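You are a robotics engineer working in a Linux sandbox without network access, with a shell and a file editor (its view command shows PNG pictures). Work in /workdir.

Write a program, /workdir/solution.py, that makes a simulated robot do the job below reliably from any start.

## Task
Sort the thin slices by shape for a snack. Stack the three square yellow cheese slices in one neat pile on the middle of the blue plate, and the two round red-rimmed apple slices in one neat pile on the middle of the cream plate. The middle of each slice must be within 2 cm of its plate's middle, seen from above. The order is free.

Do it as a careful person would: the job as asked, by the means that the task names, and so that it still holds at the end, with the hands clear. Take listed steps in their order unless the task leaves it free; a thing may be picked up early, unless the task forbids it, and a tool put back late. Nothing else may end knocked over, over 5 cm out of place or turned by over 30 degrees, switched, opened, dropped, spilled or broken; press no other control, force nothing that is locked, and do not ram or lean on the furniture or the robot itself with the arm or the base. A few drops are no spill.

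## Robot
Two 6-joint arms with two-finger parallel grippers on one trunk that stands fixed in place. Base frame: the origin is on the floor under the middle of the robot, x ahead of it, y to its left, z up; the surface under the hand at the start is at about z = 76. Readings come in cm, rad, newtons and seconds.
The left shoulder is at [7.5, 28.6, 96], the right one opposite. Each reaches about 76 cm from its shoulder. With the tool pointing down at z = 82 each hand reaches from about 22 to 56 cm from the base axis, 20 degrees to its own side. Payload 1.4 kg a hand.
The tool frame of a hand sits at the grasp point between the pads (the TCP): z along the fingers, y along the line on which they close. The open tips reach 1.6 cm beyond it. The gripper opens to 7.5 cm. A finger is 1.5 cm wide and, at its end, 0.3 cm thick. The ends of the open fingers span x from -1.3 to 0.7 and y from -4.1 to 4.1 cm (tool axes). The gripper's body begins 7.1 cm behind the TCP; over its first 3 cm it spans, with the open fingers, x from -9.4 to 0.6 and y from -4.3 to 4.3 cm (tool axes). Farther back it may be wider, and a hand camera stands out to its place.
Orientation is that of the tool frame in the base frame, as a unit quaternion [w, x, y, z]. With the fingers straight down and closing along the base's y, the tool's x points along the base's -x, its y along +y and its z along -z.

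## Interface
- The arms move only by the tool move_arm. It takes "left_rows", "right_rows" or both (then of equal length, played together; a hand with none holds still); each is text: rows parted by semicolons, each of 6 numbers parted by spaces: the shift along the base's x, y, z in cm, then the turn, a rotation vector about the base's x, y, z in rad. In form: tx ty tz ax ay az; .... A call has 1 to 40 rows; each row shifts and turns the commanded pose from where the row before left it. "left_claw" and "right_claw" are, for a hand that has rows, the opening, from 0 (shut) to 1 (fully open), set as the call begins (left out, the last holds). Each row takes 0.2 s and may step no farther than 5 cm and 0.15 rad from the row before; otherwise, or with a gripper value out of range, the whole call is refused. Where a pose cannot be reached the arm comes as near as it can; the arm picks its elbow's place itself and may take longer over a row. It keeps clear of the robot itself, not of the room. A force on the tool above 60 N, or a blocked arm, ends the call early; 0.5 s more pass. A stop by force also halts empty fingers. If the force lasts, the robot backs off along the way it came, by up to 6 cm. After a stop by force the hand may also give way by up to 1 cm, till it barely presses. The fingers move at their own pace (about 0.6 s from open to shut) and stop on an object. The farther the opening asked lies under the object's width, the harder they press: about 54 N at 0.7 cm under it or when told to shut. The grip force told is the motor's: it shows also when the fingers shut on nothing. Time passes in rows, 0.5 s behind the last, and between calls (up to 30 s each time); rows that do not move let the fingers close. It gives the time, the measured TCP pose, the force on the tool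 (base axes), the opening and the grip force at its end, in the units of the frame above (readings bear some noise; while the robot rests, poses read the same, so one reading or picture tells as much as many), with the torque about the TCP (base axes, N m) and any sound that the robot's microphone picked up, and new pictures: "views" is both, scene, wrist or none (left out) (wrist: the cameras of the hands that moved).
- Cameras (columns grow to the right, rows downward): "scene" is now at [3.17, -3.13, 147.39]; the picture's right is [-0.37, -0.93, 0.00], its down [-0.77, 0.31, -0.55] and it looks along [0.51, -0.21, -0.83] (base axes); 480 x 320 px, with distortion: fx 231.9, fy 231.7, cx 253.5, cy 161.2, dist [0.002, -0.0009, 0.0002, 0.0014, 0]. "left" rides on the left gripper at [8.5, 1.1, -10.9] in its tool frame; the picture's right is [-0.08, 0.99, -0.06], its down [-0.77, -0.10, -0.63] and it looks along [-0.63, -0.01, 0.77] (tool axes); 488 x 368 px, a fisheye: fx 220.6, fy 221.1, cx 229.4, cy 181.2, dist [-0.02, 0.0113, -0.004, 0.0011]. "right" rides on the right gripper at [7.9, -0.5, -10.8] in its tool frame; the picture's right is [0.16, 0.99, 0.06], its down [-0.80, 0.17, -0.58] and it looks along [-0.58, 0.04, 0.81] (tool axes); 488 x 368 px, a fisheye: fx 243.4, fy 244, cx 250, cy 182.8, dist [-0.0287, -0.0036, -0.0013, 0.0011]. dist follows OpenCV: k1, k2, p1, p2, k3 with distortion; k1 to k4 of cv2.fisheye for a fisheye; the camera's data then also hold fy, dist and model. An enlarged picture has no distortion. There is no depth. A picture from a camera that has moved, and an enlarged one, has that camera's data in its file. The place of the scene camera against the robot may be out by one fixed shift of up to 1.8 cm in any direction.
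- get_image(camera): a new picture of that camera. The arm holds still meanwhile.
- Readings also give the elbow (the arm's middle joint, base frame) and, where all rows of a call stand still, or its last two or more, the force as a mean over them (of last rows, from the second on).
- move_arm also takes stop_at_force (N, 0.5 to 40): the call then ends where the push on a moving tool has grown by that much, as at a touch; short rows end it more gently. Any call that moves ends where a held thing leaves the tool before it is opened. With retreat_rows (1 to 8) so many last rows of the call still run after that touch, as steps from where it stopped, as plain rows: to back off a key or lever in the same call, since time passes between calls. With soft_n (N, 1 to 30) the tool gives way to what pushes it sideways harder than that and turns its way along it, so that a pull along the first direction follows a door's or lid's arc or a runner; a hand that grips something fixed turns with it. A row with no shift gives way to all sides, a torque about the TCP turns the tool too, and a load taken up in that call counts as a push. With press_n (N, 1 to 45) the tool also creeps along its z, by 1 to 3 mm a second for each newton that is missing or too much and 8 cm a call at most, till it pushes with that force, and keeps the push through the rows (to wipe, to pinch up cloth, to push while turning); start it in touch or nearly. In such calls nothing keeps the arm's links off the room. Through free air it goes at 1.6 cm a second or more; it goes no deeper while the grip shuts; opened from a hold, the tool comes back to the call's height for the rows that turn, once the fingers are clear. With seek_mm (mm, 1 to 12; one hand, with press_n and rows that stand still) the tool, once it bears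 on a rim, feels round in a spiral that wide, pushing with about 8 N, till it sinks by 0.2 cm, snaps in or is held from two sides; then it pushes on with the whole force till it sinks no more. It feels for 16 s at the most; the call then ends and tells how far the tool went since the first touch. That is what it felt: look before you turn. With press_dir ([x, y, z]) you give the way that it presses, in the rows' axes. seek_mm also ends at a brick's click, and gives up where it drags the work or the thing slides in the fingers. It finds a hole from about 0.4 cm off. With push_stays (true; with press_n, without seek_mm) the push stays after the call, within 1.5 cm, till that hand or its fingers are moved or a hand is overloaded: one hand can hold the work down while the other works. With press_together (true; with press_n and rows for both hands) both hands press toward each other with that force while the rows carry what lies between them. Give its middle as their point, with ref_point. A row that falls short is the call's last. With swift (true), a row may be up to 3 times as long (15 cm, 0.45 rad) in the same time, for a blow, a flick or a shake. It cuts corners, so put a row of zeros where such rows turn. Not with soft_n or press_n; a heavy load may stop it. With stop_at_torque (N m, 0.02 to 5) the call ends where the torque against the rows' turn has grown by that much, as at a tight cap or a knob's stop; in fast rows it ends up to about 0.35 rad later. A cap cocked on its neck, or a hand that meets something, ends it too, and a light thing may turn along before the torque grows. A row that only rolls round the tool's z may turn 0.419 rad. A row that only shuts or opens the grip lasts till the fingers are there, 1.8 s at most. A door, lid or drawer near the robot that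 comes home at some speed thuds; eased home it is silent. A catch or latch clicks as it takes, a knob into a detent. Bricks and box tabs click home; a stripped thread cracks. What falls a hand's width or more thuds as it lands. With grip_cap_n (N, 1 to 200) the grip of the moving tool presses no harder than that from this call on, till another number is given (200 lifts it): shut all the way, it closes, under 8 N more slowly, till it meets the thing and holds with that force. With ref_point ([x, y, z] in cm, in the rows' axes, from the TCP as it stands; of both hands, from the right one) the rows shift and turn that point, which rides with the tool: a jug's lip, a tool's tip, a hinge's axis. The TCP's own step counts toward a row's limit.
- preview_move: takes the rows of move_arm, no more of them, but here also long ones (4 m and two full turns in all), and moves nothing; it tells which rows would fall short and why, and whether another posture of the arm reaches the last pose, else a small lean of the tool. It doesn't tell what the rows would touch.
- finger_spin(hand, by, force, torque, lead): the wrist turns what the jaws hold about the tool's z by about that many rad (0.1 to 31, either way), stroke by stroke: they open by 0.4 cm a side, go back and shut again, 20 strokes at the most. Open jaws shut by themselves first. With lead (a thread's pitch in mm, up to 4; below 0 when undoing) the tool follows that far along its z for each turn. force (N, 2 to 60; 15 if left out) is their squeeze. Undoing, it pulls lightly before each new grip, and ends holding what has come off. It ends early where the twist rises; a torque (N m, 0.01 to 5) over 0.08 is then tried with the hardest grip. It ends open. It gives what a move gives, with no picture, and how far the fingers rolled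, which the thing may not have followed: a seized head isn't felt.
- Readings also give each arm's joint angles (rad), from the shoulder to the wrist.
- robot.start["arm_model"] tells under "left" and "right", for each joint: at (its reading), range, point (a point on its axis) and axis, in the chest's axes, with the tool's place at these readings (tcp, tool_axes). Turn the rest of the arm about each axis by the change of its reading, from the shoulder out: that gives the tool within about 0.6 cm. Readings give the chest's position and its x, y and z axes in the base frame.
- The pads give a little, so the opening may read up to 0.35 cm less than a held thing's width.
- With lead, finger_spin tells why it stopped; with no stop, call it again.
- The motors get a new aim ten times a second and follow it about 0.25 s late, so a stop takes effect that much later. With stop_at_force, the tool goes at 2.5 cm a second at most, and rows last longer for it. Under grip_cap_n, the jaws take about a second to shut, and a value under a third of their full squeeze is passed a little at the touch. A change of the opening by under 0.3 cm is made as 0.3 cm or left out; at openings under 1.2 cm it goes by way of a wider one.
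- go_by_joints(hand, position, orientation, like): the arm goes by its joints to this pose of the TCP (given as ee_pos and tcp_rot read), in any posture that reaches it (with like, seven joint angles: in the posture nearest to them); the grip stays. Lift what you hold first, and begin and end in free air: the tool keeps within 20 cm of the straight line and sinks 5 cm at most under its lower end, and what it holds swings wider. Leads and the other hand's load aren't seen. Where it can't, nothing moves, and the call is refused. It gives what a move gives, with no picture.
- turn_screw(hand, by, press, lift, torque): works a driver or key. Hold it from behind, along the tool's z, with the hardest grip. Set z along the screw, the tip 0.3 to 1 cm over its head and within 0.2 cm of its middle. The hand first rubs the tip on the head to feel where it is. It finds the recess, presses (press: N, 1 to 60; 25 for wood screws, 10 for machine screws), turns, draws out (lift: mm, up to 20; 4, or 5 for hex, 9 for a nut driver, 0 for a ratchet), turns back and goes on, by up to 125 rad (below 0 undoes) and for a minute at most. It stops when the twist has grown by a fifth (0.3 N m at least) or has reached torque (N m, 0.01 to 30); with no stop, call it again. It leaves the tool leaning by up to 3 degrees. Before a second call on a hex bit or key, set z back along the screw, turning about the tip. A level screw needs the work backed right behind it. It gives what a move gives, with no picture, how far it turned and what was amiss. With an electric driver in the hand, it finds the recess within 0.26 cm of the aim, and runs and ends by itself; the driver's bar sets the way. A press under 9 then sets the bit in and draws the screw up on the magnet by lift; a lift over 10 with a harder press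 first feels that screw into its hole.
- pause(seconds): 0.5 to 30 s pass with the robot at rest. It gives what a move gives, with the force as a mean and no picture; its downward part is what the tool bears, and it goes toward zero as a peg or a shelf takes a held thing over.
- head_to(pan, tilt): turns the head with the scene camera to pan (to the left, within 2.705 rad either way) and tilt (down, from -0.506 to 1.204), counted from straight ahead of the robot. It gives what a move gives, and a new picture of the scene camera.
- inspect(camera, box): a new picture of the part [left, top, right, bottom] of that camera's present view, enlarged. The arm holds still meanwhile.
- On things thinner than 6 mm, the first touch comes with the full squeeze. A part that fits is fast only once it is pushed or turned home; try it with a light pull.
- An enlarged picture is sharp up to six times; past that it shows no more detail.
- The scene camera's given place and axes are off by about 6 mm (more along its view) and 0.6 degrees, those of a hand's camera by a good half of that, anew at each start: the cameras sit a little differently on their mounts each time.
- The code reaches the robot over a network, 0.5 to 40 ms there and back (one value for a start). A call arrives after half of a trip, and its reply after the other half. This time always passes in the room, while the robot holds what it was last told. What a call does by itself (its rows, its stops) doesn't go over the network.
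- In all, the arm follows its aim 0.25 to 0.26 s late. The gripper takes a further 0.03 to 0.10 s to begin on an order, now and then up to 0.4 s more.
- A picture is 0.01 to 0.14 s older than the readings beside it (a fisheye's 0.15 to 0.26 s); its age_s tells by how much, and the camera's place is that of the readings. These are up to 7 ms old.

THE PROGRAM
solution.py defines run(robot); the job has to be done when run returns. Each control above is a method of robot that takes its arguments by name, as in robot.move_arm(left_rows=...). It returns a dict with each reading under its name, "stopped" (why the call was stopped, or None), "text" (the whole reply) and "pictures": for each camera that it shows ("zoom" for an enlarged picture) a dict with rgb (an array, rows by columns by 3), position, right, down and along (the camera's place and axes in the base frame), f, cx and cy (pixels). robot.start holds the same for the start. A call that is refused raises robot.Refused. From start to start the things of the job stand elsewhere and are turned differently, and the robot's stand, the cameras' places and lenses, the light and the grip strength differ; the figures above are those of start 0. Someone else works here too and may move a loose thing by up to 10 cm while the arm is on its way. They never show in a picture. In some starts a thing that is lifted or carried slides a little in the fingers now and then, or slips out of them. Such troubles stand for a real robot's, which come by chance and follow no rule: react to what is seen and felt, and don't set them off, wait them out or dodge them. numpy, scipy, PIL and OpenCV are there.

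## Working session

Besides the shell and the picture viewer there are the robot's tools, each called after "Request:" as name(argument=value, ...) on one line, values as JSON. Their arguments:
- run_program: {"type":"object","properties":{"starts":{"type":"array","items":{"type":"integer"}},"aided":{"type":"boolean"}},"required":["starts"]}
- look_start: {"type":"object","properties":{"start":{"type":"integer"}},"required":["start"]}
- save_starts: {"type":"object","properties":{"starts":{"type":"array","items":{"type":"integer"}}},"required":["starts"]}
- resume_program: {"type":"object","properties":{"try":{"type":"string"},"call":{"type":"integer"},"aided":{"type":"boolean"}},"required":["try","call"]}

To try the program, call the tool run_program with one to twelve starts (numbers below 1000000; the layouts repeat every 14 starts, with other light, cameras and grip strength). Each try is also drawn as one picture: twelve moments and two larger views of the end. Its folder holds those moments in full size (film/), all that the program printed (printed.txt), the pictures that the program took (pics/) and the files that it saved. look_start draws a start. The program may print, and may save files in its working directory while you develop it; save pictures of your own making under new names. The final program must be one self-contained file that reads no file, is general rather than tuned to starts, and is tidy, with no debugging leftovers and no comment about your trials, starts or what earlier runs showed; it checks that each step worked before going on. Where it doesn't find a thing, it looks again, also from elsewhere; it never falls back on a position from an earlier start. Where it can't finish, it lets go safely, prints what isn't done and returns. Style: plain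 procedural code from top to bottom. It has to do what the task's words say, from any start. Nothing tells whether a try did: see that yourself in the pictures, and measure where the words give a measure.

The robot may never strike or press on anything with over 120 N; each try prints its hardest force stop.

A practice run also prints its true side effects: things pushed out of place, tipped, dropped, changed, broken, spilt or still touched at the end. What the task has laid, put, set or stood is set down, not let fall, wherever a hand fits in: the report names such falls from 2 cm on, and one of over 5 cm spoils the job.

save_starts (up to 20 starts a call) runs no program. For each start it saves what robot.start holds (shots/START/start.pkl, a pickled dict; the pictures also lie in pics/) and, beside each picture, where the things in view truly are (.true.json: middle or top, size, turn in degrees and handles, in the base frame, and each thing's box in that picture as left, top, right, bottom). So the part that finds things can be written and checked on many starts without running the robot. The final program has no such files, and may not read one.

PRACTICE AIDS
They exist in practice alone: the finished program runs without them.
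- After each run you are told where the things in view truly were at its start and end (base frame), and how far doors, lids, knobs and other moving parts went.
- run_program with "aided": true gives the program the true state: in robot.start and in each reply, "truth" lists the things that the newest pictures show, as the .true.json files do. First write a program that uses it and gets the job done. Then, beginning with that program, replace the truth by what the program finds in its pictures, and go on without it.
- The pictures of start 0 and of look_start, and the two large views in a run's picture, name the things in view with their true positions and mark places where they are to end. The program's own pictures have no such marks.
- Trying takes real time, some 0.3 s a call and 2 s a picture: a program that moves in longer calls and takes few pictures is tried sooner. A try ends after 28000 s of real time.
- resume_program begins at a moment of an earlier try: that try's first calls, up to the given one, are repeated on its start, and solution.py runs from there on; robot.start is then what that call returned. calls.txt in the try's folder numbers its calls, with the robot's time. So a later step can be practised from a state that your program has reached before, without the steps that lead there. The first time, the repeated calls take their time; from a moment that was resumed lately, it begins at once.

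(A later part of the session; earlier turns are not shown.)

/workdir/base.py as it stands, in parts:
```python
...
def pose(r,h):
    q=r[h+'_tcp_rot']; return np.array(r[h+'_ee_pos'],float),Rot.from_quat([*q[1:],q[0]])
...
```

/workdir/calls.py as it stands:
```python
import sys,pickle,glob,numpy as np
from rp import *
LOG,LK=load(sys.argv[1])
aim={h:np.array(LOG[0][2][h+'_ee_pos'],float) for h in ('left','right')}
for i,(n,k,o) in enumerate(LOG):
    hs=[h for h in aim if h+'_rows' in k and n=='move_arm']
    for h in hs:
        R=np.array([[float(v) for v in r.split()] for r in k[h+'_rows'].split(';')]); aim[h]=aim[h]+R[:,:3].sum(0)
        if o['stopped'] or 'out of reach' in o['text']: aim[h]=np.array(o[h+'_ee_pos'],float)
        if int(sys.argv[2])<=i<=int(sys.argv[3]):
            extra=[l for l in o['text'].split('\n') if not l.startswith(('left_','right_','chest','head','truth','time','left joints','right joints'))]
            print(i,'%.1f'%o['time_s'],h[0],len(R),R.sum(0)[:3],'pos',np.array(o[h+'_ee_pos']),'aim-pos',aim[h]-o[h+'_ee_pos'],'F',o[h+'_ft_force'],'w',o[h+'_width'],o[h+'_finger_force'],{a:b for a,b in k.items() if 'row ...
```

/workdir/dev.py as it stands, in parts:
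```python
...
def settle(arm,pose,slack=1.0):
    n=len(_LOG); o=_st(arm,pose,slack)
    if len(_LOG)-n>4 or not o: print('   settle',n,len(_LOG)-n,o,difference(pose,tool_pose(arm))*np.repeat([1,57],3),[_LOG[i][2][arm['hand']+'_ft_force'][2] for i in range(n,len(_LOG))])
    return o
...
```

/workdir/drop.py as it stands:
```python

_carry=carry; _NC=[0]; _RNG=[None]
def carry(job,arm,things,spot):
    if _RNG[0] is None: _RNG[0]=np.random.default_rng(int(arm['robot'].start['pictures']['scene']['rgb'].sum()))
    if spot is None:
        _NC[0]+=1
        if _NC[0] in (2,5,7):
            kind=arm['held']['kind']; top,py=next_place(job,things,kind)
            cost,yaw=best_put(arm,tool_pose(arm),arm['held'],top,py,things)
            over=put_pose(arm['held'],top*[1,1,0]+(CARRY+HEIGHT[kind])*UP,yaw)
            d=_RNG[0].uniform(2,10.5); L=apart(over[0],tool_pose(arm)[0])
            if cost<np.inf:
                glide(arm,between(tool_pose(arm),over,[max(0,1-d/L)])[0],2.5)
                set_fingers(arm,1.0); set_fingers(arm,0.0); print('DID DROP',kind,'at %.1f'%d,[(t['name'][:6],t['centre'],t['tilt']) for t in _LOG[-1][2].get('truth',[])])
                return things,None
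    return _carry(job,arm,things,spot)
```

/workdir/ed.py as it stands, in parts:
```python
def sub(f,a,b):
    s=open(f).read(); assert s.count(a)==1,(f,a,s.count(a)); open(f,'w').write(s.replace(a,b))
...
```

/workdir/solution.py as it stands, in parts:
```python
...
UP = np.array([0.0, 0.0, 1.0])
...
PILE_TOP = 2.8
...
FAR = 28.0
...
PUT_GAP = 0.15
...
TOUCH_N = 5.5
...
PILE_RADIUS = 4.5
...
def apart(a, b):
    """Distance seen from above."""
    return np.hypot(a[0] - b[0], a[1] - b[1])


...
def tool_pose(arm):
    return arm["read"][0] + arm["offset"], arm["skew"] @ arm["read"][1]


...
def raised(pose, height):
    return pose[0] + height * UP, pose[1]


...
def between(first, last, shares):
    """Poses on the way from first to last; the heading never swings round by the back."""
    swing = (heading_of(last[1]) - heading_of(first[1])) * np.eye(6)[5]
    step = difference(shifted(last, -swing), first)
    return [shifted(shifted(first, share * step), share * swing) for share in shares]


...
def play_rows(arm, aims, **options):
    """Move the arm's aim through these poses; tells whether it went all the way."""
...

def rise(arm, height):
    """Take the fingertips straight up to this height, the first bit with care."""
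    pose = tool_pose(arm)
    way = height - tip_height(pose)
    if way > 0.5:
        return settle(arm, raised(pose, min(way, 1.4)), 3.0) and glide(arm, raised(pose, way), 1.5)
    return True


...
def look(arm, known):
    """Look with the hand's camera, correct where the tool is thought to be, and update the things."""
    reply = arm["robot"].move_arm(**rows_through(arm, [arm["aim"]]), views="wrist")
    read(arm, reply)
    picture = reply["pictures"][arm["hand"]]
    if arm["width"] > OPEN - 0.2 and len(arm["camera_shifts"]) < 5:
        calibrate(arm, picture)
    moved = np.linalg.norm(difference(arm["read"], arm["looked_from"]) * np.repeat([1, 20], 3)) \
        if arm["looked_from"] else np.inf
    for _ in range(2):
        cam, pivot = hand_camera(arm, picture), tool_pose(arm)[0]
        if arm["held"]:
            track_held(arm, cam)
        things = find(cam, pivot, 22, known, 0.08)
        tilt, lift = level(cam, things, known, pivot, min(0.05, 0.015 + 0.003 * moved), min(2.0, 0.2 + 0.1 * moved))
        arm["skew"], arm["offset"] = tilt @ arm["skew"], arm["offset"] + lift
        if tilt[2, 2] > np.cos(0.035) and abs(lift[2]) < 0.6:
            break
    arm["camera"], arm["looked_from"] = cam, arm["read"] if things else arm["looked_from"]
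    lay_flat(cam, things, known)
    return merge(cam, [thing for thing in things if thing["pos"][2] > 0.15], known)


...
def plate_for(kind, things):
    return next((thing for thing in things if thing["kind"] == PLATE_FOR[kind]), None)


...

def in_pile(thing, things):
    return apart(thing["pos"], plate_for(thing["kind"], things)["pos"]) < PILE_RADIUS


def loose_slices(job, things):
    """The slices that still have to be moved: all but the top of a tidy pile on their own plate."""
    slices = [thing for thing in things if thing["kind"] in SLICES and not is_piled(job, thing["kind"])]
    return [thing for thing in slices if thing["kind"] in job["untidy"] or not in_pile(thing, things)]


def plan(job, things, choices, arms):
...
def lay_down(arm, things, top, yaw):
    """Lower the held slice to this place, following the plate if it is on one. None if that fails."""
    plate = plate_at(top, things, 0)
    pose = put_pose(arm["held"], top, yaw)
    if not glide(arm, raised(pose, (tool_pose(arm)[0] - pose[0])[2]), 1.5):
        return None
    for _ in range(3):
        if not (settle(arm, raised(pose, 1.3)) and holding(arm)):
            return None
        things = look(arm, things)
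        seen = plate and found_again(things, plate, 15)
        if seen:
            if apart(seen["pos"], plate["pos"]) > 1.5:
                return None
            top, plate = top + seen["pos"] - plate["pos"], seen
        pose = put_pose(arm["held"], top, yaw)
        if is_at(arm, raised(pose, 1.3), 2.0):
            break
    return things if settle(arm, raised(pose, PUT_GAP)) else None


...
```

```bash
cd /workdir && python3 calls.py 020_start15 338 354; python3 calls.py 020_start14 311 322; python3 calls.py 018_start11 223 236;  python3 calls.py 020_start17 492 520
```

```text
338 529.5 r 2 [-0.01 -0.01 -0.12] pos [33.91  0.04 78.33] aim-pos [-0.38 -0.17 -0.37] F [-0.1, 0.6, 1.9] w 5.77 3.5  
339 530.4 r 2 [-0.05 -0.06 -0.11] pos [33.84 -0.06 78.18] aim-pos [-0.37 -0.13 -0.33] F [-1.1, 0.5, -0.1] w 5.77 4.1  
340 531.2 r 1 [0. 0. 0.] pos [33.83 -0.06 78.18] aim-pos [-0.36 -0.13 -0.33] F [0.3, -0.2, 1.7] w 5.77 3.7 {'views': 'wrist'} 
341 533.1 r 4 [ 0.02  0.02 -0.9 ] pos [33.79 -0.11 77.33] aim-pos [-0.3  -0.06 -0.38] F [-1.7, -2.0, 0.9] w 5.77 4.2  
342 534.1 r 2 [ 0.18  0.18 -0.13] pos [33.79 -0.08 77.32] aim-pos [-0.12  0.09 -0.5 ] F [-4.1, -3.7, 1.8] w 5.77 3.9  
343 535.0 r 2 [ 0.06  0.06 -0.2 ] pos [33.76 -0.03 77.29] aim-pos [-0.03  0.1  -0.67] F [1.7, 1.4, 4.1] w 5.77 3.5  
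344 535.9 r 2 [ 0.06 -0.03 -0.21] pos [33.79 -0.05 77.28] aim-pos [-0.01  0.1  -0.87] F [-0.9, 0.0, 4.4] w 5.77 3.9  
345 536.9 r 2 [ 0.01  0.01 -0.19] pos [33.8  -0.06 77.27] aim-pos [-0.    0.12 -1.05] F [-2.0, -1.6, 4.5] w 5.77 4.0  
346 537.8 r 2 [ 0.01  0.01 -0.19] pos [33.81 -0.05 77.25] aim-pos [ 0.    0.12 -1.22] F [-0.3, -0.1, 4.5] w 5.77 4.1  
347 538.7 r 2 [ 0.06  0.06 -0.04] pos [33.8  -0.05 77.24] aim-pos [ 0.07  0.19 -1.25] F [-3.0, -3.6, 5.0] w 5.77 4.2  
348 539.7 r 1 [0. 0. 0.] pos [33.88 -0.13 77.2 ] aim-pos [-0.01  0.27 -1.21] F [-1.6, -2.9, 5.4] w 7.46 0.0 {'right_claw': 1.0} 
349 540.4 r 1 [0. 0. 0.] pos [33.88 -0.13 77.2 ] aim-pos [-0.01  0.27 -1.21] F [-2.0, -2.3, 5.1] w 7.46 0.2  
350 542.5 r 8 [-0.02 -0.02  2.69] pos [33.92 -0.15 77.81] aim-pos [-0.06  0.27  0.87] F [1.6, 1.8, -2.5] w 7.46 0.1  
351 543.6 r 3 [-0.13  0.07  0.62] pos [33.89 -0.15 78.43] aim-pos [-0.16  0.33  0.87] F [2.3, 2.0, -1.7] w 7.46 0.1  
352 545.6 r 7 [-0.06 -0.27  4.51] pos [33.66 -0.52 82.92] aim-pos [0.01 0.44 0.89] F [-1.3, -1.6, -3.1] w 7.46 0.2  
353 546.3 r 1 [0. 0. 0.] pos [33.65 -0.5  82.91] aim-pos [0.02 0.42 0.9 ] F [0.7, -0.3, -0.9] w 7.46 0.1 {'views': 'wrist'} 
354 548.4 r 4 [0.   0.   0.97] pos [33.68 -0.48 83.81] aim-pos [-0.01  0.4   0.98] F [-0.7, -0.1, -2.4] w 7.46 0.0  
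311 492.4 r 3 [-0.08 -0.08 -0.62] pos [33.91 -0.1  79.11] aim-pos [-0.21 -0.26  0.17] F [-1.9, -1.2, 0.2] w 6.05 2.2  
312 493.1 r 1 [0. 0. 0.] pos [33.93 -0.11 79.11] aim-pos [-0.23 -0.25  0.17] F [-0.8, -1.7, 1.4] w 6.05 2.2 {'views': 'wrist'} 
313 495.0 r 4 [ 0.02  0.02 -0.93] pos [33.96 -0.01 78.45] aim-pos [-0.24 -0.33 -0.1 ] F [-0.9, -0.9, 3.1] w 6.05 2.0  
314 496.1 r 2 [ 0.02  0.03 -0.34] pos [34.01 -0.03 78.34] aim-pos [-0.26 -0.29 -0.33] F [-1.3, -2.3, 5.7] w 6.05 1.7  
315 496.8 r 1 [0.   0.   0.49] pos [34.02 -0.02 78.39] aim-pos [-0.27 -0.3   0.11] F [0.1, -0.5, 1.2] w 6.05 1.7  
316 497.7 r 1 [0. 0. 0.] pos [34.2  -0.35 78.41] aim-pos [-0.45  0.03  0.09] F [0.0, -0.9, 2.0] w 7.45 0.0 {'right_claw': 1.0} 
317 498.4 r 1 [0. 0. 0.] pos [34.2  -0.35 78.41] aim-pos [-0.45  0.03  0.09] F [-0.3, -0.4, 2.0] w 7.45 0.0  
318 500.3 r 7 [0.38 0.39 2.11] pos [33.95 -0.17 79.28] aim-pos [0.18 0.25 1.33] F [0.4, -1.1, -2.1] w 7.45 0.0  
319 501.4 r 3 [ 0.27 -0.21  0.42] pos [34.07 -0.22 79.74] aim-pos [0.33 0.09 1.29] F [0.9, -0.6, -1.5] w 7.45 0.0  
320 503.3 r 7 [-0.19 -0.21  4.33] pos [34.02 -0.37 84.11] aim-pos [0.18 0.03 1.25] F [-0.1, -1.2, -1.5] w 7.45 0.0  
321 504.0 r 1 [0. 0. 0.] pos [34.02 -0.37 84.11] aim-pos [0.18 0.03 1.25] F [0.5, 0.3, -1.7] w 7.45 0.1 {'views': 'wrist'} 
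322 506.1 r 4 [0.   0.   0.85] pos [34.04 -0.4  84.79] aim-pos [0.16 0.06 1.42] F [-0.8, -0.7, -2.8] w 7.45 0.2  
223 348.1 r 4 [0.32 0.35 0.83] pos [33.74  1.94 79.49] aim-pos [0.09 0.01 0.41] F [-2.5, -4.2, -1.4] w 5.75 3.3  
224 348.8 r 1 [0. 0. 0.] pos [33.75  1.96 79.5 ] aim-pos [ 0.08 -0.01  0.4 ] F [0.9, 0.3, -0.7] w 5.75 3.4 {'views': 'wrist'} 
225 351.1 r 6 [-0.2  -0.27 -1.74] pos [33.86  2.   78.73] aim-pos [-0.23 -0.32 -0.58] F [-2.6, -2.0, 1.9] w 5.75 3.0  
226 352.1 r 2 [ 0.07  0.07 -0.2 ] pos [33.86  2.   78.66] aim-pos [-0.16 -0.25 -0.7 ] F [-5.7, -6.9, 1.9] w 5.78 3.3  
227 353.0 r 2 [-0.05 -0.05 -0.25] pos [33.9   2.02 78.62] aim-pos [-0.25 -0.32 -0.91] F [-2.4, -1.7, 2.6] w 5.75 3.0  
228 353.9 r 2 [-0.03 -0.09 -0.22] pos [33.86  2.05 78.57] aim-pos [-0.24 -0.44 -1.08] F [-2.8, -3.7, 3.1] w 5.75 3.5  
229 354.8 r 2 [-0.03 -0.29 -0.25] pos [33.98  1.94 78.53] aim-pos [-0.39 -0.62 -1.29] F [0.3, 0.1, 4.2] w 5.75 3.5  
230 355.8 r 2 [-0.14 -0.02 -0.14] pos [33.84  2.05 78.51] aim-pos [-0.39 -0.75 -1.41] F [-4.1, -4.5, 4.1] w 5.75 3.2  
231 356.7 r 2 [-0.01 -0.13 -0.14] pos [33.94  1.96 78.5 ] aim-pos [-0.49 -0.79 -1.53] F [0.4, -0.7, 5.2] w 5.75 3.1  
232 358.0 r 1 [0. 0. 0.] pos [33.9   1.95 78.64] aim-pos [-0.45 -0.78 -1.67] F [0.2, -0.1, 0.4] w 7.45 0.1 {'right_claw': 1.0} 
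233 358.8 r 1 [0. 0. 0.] pos [33.9   1.95 78.64] aim-pos [-0.45 -0.78 -1.67] F [-0.1, 0.7, 0.8] w 7.45 0.1  
234 361.3 r 10 [0.69 0.75 3.12] pos [33.98  1.87 79.2 ] aim-pos [0.16 0.05 0.89] F [-0.4, 0.6, -2.4] w 7.45 0.0  
235 362.4 r 3 [-0.13 -0.04  0.6 ] pos [33.91  1.91 79.78] aim-pos [ 0.1  -0.03  0.9 ] F [-0.2, 0.2, -1.6] w 7.45 0.0  
236 364.3 r 7 [-0.1  -0.12  4.49] pos [33.84  1.81 84.27] aim-pos [ 0.07 -0.04  0.9 ] F [1.8, 1.1, -0.3] w 7.45 0.0  
492 769.6 l 1 [0. 0. 0.] pos [42.16  7.42 80.24] aim-pos [ 0.07 -0.32 -0.11] F [-3.2, 2.4, 0.9] w 7.49 0.0 {'views': 'wrist'} 
493 771.8 l 4 [-0.31  0.07 -0.77] pos [42.21  7.21 79.67] aim-pos [-0.29 -0.03 -0.31] F [-4.5, 5.3, 1.4] w 7.49 0.1  
494 772.9 l 3 [-0.06 -0.01 -0.77] pos [42.25  6.99 79.12] aim-pos [-0.38  0.18 -0.53] F [1.2, -0.1, 1.5] w 7.49 0.1  
495 773.8 l 2 [-0.01  0.23 -0.24] pos [42.24  7.2  78.94] aim-pos [-0.39  0.19 -0.59] F [1.6, -3.0, 3.8] w 7.49 0.0  
496 774.8 l 2 [ 0.19 -0.18  0.13] pos [42.22  7.17 78.94] aim-pos [-0.17  0.04 -0.46] F [-2.0, 1.2, 1.6] w 7.49 0.1  
497 775.7 l 2 [-0.11 -0.09 -0.16] pos [42.21  7.16 78.94] aim-pos [-0.28 -0.03 -0.62] F [-3.0, 3.7, 2.3] w 7.49 0.0  
498 776.6 l 2 [-0.03  0.03 -0.1 ] pos [42.2   7.16 78.93] aim-pos [-0.3  -0.   -0.71] F [-2.5, 1.4, 2.5] w 7.49 0.1  
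499 777.5 l 2 [-0.03  0.03 -0.1 ] pos [42.22  7.16 78.93] aim-pos [-0.35  0.02 -0.8 ] F [-3.7, 4.3, 2.6] w 7.49 0.1  
500 778.5 l 2 [-0.15  0.14 -0.19] pos [42.2   7.15 78.94] aim-pos [-0.48  0.18 -1.01] F [1.5, -0.4, 3.2] w 7.49 0.2  
501 779.2 l 1 [0. 0. 0.] pos [42.2   7.15 78.93] aim-pos [-0.48  0.18 -1.  ] F [0.0, -0.5, 4.2] w 7.49 0.0 {'views': 'wrist'} 
502 781.1 l 2 [-0.06  0.   -0.21] pos [42.22  7.18 78.92] aim-pos [-0.56  0.15 -1.2 ] F [0.4, -2.0, 5.3] w 7.49 0.0  
503 782.1 l 2 [-0.06  0.   -0.21] pos [42.2   7.18 78.93] aim-pos [-0.6   0.15 -1.42] F [1.6, -2.0, 6.0] w 7.49 0.1  
504 782.8 l 1 [0.   0.   0.73] pos [42.2   7.18 78.96] aim-pos [-0.6   0.15 -0.72] F [1.8, -2.0, 3.9] w 7.49 0.1  
505 783.5 l 1 [0. 0. 0.] pos [42.2   7.18 78.95] aim-pos [-0.6   0.15 -0.71] F [1.7, -1.9, 3.6] w 7.49 0.1 {'views': 'wrist'} 
506 785.5 l 2 [ 0.05  0.01 -0.21] pos [42.24  7.24 78.94] aim-pos [-0.59  0.1  -0.91] F [0.6, -0.5, 3.8] w 7.49 0.1  
507 786.4 l 2 [-0.03 -0.   -0.2 ] pos [42.22  7.24 78.92] aim-pos [-0.6  0.1 -1.1] F [0.1, -1.2, 5.7] w 7.49 0.0  
508 787.1 l 1 [0.   0.   0.55] pos [42.23  7.28 78.96] aim-pos [-0.61  0.06 -0.58] F [0.1, -1.2, 2.7] w 7.49 0.1  
509 787.9 l 1 [0. 0. 0.] pos [42.23  7.28 78.96] aim-pos [-0.61  0.06 -0.58] F [0.6, -2.2, 2.0] w 7.49 0.0 {'views': 'wrist'} 
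510 789.9 l 3 [ 0.05  0.02 -0.46] pos [42.23  7.28 78.94] aim-pos [-0.57  0.08 -1.03] F [0.3, -2.4, 4.7] w 7.49 0.1  
511 790.8 l 2 [ 0.04  0.03 -0.23] pos [42.23  7.28 78.9 ] aim-pos [-0.53  0.11 -1.22] F [0.1, -2.4, 4.6] w 7.49 0.1  
512 792.0 l 3 [ 0.35 -0.32  0.08] pos [42.25  7.27 78.91] aim-pos [-0.2  -0.2  -1.14] F [-2.9, 1.4, 4.2] w 7.49 0.1  
513 792.9 l 2 [-0.01  0.01 -0.21] pos [42.26  7.27 78.91] aim-pos [-0.22 -0.19 -1.35] F [-2.7, 1.0, 5.2] w 7.49 0.1  
514 793.8 l 2 [-0.03  0.03 -0.24] pos [42.25  7.27 78.89] aim-pos [-0.24 -0.17 -1.57] F [-3.5, 1.6, 6.9] w 7.49 0.1  
515 794.5 l 1 [0.   0.   0.61] pos [42.28  7.28 78.9 ] aim-pos [-0.27 -0.18 -0.97] F [-3.4, 3.9, 3.1] w 7.49 0.1  
516 795.3 l 1 [0. 0. 0.] pos [42.28  7.27 78.9 ] aim-pos [-0.27 -0.17 -0.97] F [-3.4, 2.8, 2.6] w 7.49 0.0 {'views': 'wrist'} 
517 798.2 l 1 [0. 0. 0.] pos [42.33  6.98 78.57] aim-pos [-0.32  0.12 -0.64] F [-0.4, 0.9, 1.7] w 5.76 2.9 {'left_claw': 0.0, 'grip_cap_n': 5} 
518 799.0 l 1 [0. 0. 0.] pos [42.33  6.98 78.57] aim-pos [-0.32  0.12 -0.64] F [-1.6, 0.9, 1.7] w 5.76 3.1  
519 799.7 l 1 [0. 0. 0.] pos [42.33  6.98 78.57] aim-pos [-0.32  0.12 -0.64] F [-0.6, 0.5, 1.1] w 5.76 3.4 {'views': 'wrist'} 
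520 802.1 l 6 [ 0.29 -0.27  1.85] pos [42.14  7.19 78.9 ] aim-pos [ 0.16 -0.35  0.89] F [0.3, 0.2, -2.8] w 5.76 3.9  
```

```bash
cd /workdir && cat ed.py && python3 - <<'EOF'
from ed import *
sub(Cc,'''def rise(arm, height):''','''def touch_down(arm, pose):
    """Lower the tool till the table stops it, which tells that it is at the height of this pose."""
    for _ in range(11):
        before = arm["read"][0][2]
        if not play_rows(arm, between(arm["aim"], raised(arm["aim"], -0.45), (0.5, 1))):
            break
        if arm["push"] > TOUCH_N * (0.5 if before - arm["read"][0][2] < 0.17 else 1):
            arm["offset"] = arm["offset"] + (pose[0] - tool_pose(arm)[0]) * UP
            return True
    return False


def rise(arm, height):''')
sub(F,'''    return things if settle(arm, raised(pose, PUT_GAP)) else None
''','''    down = settle(arm, raised(pose, PUT_GAP)) if plate else touch_down(arm, pose)
    return things if down else None
''')
sub(D,'''if thing["pos"][2] > 0.15], known)''','''if 0.15 < thing["pos"][2] < PILE_TOP + 1.5], known)''')
sub(E,'''def in_pile(thing, things):
    return apart(thing["pos"], plate_for(thing["kind"], things)["pos"]) < PILE_RADIUS
''','''def in_pile(thing, things, radius=PILE_RADIUS):
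    return apart(thing["pos"], plate_for(thing["kind"], things)["pos"]) < radius
''')
sub(E,'''    return [thing for thing in slices if thing["kind"] in job["untidy"] or not in_pile(thing, things)]
''','''    return [thing for thing in slices if thing["kind"] in job["untidy"]
            or not in_pile(thing, things, PILE_RADIUS if thing["range"] > FAR else PILE_RADIUS - 1)]
''')
EOF
cat src/*.py dev.py drop.py > solution.py; python3 -c "import solution"; awk 'length>120{print FILENAME": "FNR}' src/*.py
```

```text
def sub(f,a,b):
    s=open(f).read(); assert s.count(a)==1,(f,a,s.count(a)); open(f,'w').write(s.replace(a,b))
A,B,Cc,D,E,F='src/a_head.py','src/b_vision.py','src/c_arm.py','src/d_look.py','src/e_plan.py','src/f_job.py'
```

Request:
run_program(starts=[19,20,21,22,23], aided=true)

```text
start 19: the program ran to its end; ended at 868 s after 630 calls; force stops 0; side effects: none; picture: runs/021_start19/film.png
truly, at the start (base frame, cm): raclette cheese slice middle [34.3, 17.4, 76.0], turned 119.0 degrees; side plate middle [55.1, 16.3, 76.7], turned -79.0 degrees; raclette cheese slice middle [28.9, 3.1, 76.0], turned -24.0 degrees; raclette cheese slice middle [33.4, -16.9, 76.0], turned -41.0 degrees; apple slice middle [24.7, 13.7, 76.0], turned -66.0 degrees; side plate middle [51.2, -8.2, 76.7], turned -175.0 degrees; apple slice middle [30.6, -5.6, 76.0], turned -102.0 degrees
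truly, at the end (base frame, cm): raclette cheese slice middle [55.1, 16.5, 76.5], turned 151.0 degrees; side plate middle [55.1, 16.3, 76.7], turned -79.0 degrees; raclette cheese slice middle [55.4, 16.3, 78.1], turned -30.0 degrees; raclette cheese slice middle [55.5, 16.4, 77.3], turned -28.0 degrees; apple slice middle [51.1, -8.4, 77.4], turned -14.0 degrees; side plate middle [51.2, -8.1, 76.7], turned -176.0 degrees; apple slice middle [51.8, -8.6, 76.5], turned -117.0 degrees

start 20: the program ran to its end; ended at 856 s after 545 calls; force stops 0; side effects: none; picture: runs/021_start20/film.png
truly, at the start (base frame, cm): raclette cheese slice middle [30.8, 14.5, 77.3], turned -178.0 degrees; side plate middle [48.3, 9.3, 78.0], turned 161.0 degrees; raclette cheese slice middle [20.1, -8.1, 77.3], turned -5.0 degrees; raclette cheese slice middle [35.8, -24.7, 77.3], turned 59.0 degrees; apple slice middle [27.5, 4.4, 77.4], turned 174.0 degrees; side plate middle [50.0, -14.4, 78.0], turned -179.0 degrees; apple slice middle [27.7, -14.6, 77.4], turned 165.0 degrees
truly, at the end (base frame, cm): raclette cheese slice middle [47.6, 9.9, 77.8], turned 157.0 degrees; side plate middle [48.3, 9.3, 78.0], turned 161.0 degrees; raclette cheese slice middle [48.5, 9.5, 79.4], turned 157.0 degrees; raclette cheese slice middle [48.6, 9.4, 78.6], turned 158.0 degrees; apple slice middle [50.2, -14.4, 78.8], turned 146.0 degrees; side plate middle [50.2, -14.6, 78.0], turned -179.0 degrees; apple slice middle [49.9, -14.7, 77.9], turned -177.0 degrees

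start 21: the program ran to its end; ended at 1148 s after 713 calls; force stops 0; side effects: side plate was pushed out of place; picture: runs/021_start21/film.png
truly, at the start (base frame, cm): raclette cheese slice middle [36.1, 32.5, 76.7], turned -20.0 degrees; side plate middle [58.9, 17.2, 77.4], turned -167.0 degrees; raclette cheese slice middle [27.6, 4.9, 76.7], turned -178.0 degrees; raclette cheese slice middle [35.8, -12.1, 76.7], turned 174.0 degrees; apple slice middle [26.4, 23.2, 76.7], turned 21.0 degrees; side plate middle [52.3, -6.0, 77.4], turned 164.0 degrees; apple slice middle [28.4, -3.7, 76.7], turned -38.0 degrees
truly, at the end (base frame, cm): raclette cheese slice middle [68.1, 26.2, 77.2], turned -14.0 degrees; side plate middle [66.7, 24.7, 77.4], turned -167.0 degrees; raclette cheese slice middle [68.1, 27.3, 78.0], turned 152.0 degrees; raclette cheese slice middle [34.8, -0.1, 76.7], turned 118.0 degrees; apple slice middle [52.2, -6.1, 78.1], turned 42.0 degrees; side plate middle [52.3, -6.0, 77.4], turned 164.0 degrees; apple slice middle [52.8, -6.7, 77.2], turned -83.0 degrees

start 22: the program ran to its end; ended at 843 s after 529 calls; force stops 0; side effects: none; picture: runs/021_start22/film.png
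truly, at the start (base frame, cm): raclette cheese slice middle [34.6, 21.2, 76.2], turned -169.0 degrees; side plate middle [49.9, 13.8, 76.9], turned -65.0 degrees; raclette cheese slice middle [30.5, 2.5, 76.2], turned -7.0 degrees; raclette cheese slice middle [35.3, -13.2, 76.2], turned -1.0 degrees; apple slice middle [27.1, 11.8, 76.3], turned 112.0 degrees; side plate middle [52.8, -10.0, 76.9], turned -180.0 degrees; apple slice middle [25.5, -10.8, 76.3], turned -147.0 degrees
truly, at the end (base frame, cm): raclette cheese slice middle [49.9, 13.7, 76.7], turned 180.0 degrees; side plate middle [49.9, 13.8, 76.9], turned -65.0 degrees; raclette cheese slice middle [49.9, 13.9, 77.5], turned 1.0 degrees; raclette cheese slice middle [50.2, 13.8, 78.3], turned 2.0 degrees; apple slice middle [52.7, -10.0, 76.8], turned 74.0 degrees; side plate middle [52.7, -10.0, 76.9], turned -180.0 degrees; apple slice middle [52.5, -10.1, 77.7], turned -164.0 degrees

start 23: the program ran to its end; ended at 858 s after 545 calls; force stops 0; side effects: none; picture: runs/021_start23/film.png
truly, at the start (base frame, cm): raclette cheese slice middle [33.6, 26.8, 76.7], turned 168.0 degrees; side plate middle [53.4, 17.8, 77.4], turned 107.0 degrees; raclette cheese slice middle [24.5, 3.6, 76.7], turned -174.0 degrees; raclette cheese slice middle [40.4, -21.4, 76.7], turned 51.0 degrees; apple slice middle [28.7, 16.0, 76.7], turned -97.0 degrees; side plate middle [53.3, -3.3, 77.4], turned -174.0 degrees; apple slice middle [33.4, -1.5, 76.7], turned -103.0 degrees
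truly, at the end (base frame, cm): raclette cheese slice middle [54.0, 17.9, 77.2], turned 164.0 degrees; side plate middle [53.4, 17.8, 77.4], turned 107.0 degrees; raclette cheese slice middle [53.6, 17.9, 78.0], turned -106.0 degrees; raclette cheese slice middle [53.5, 17.7, 78.8], turned 75.0 degrees; apple slice middle [53.1, -3.3, 78.1], turned -112.0 degrees; side plate middle [53.3, -3.2, 77.4], turned -174.0 degrees; apple slice middle [53.0, -3.4, 77.2], turned -159.0 degrees
```

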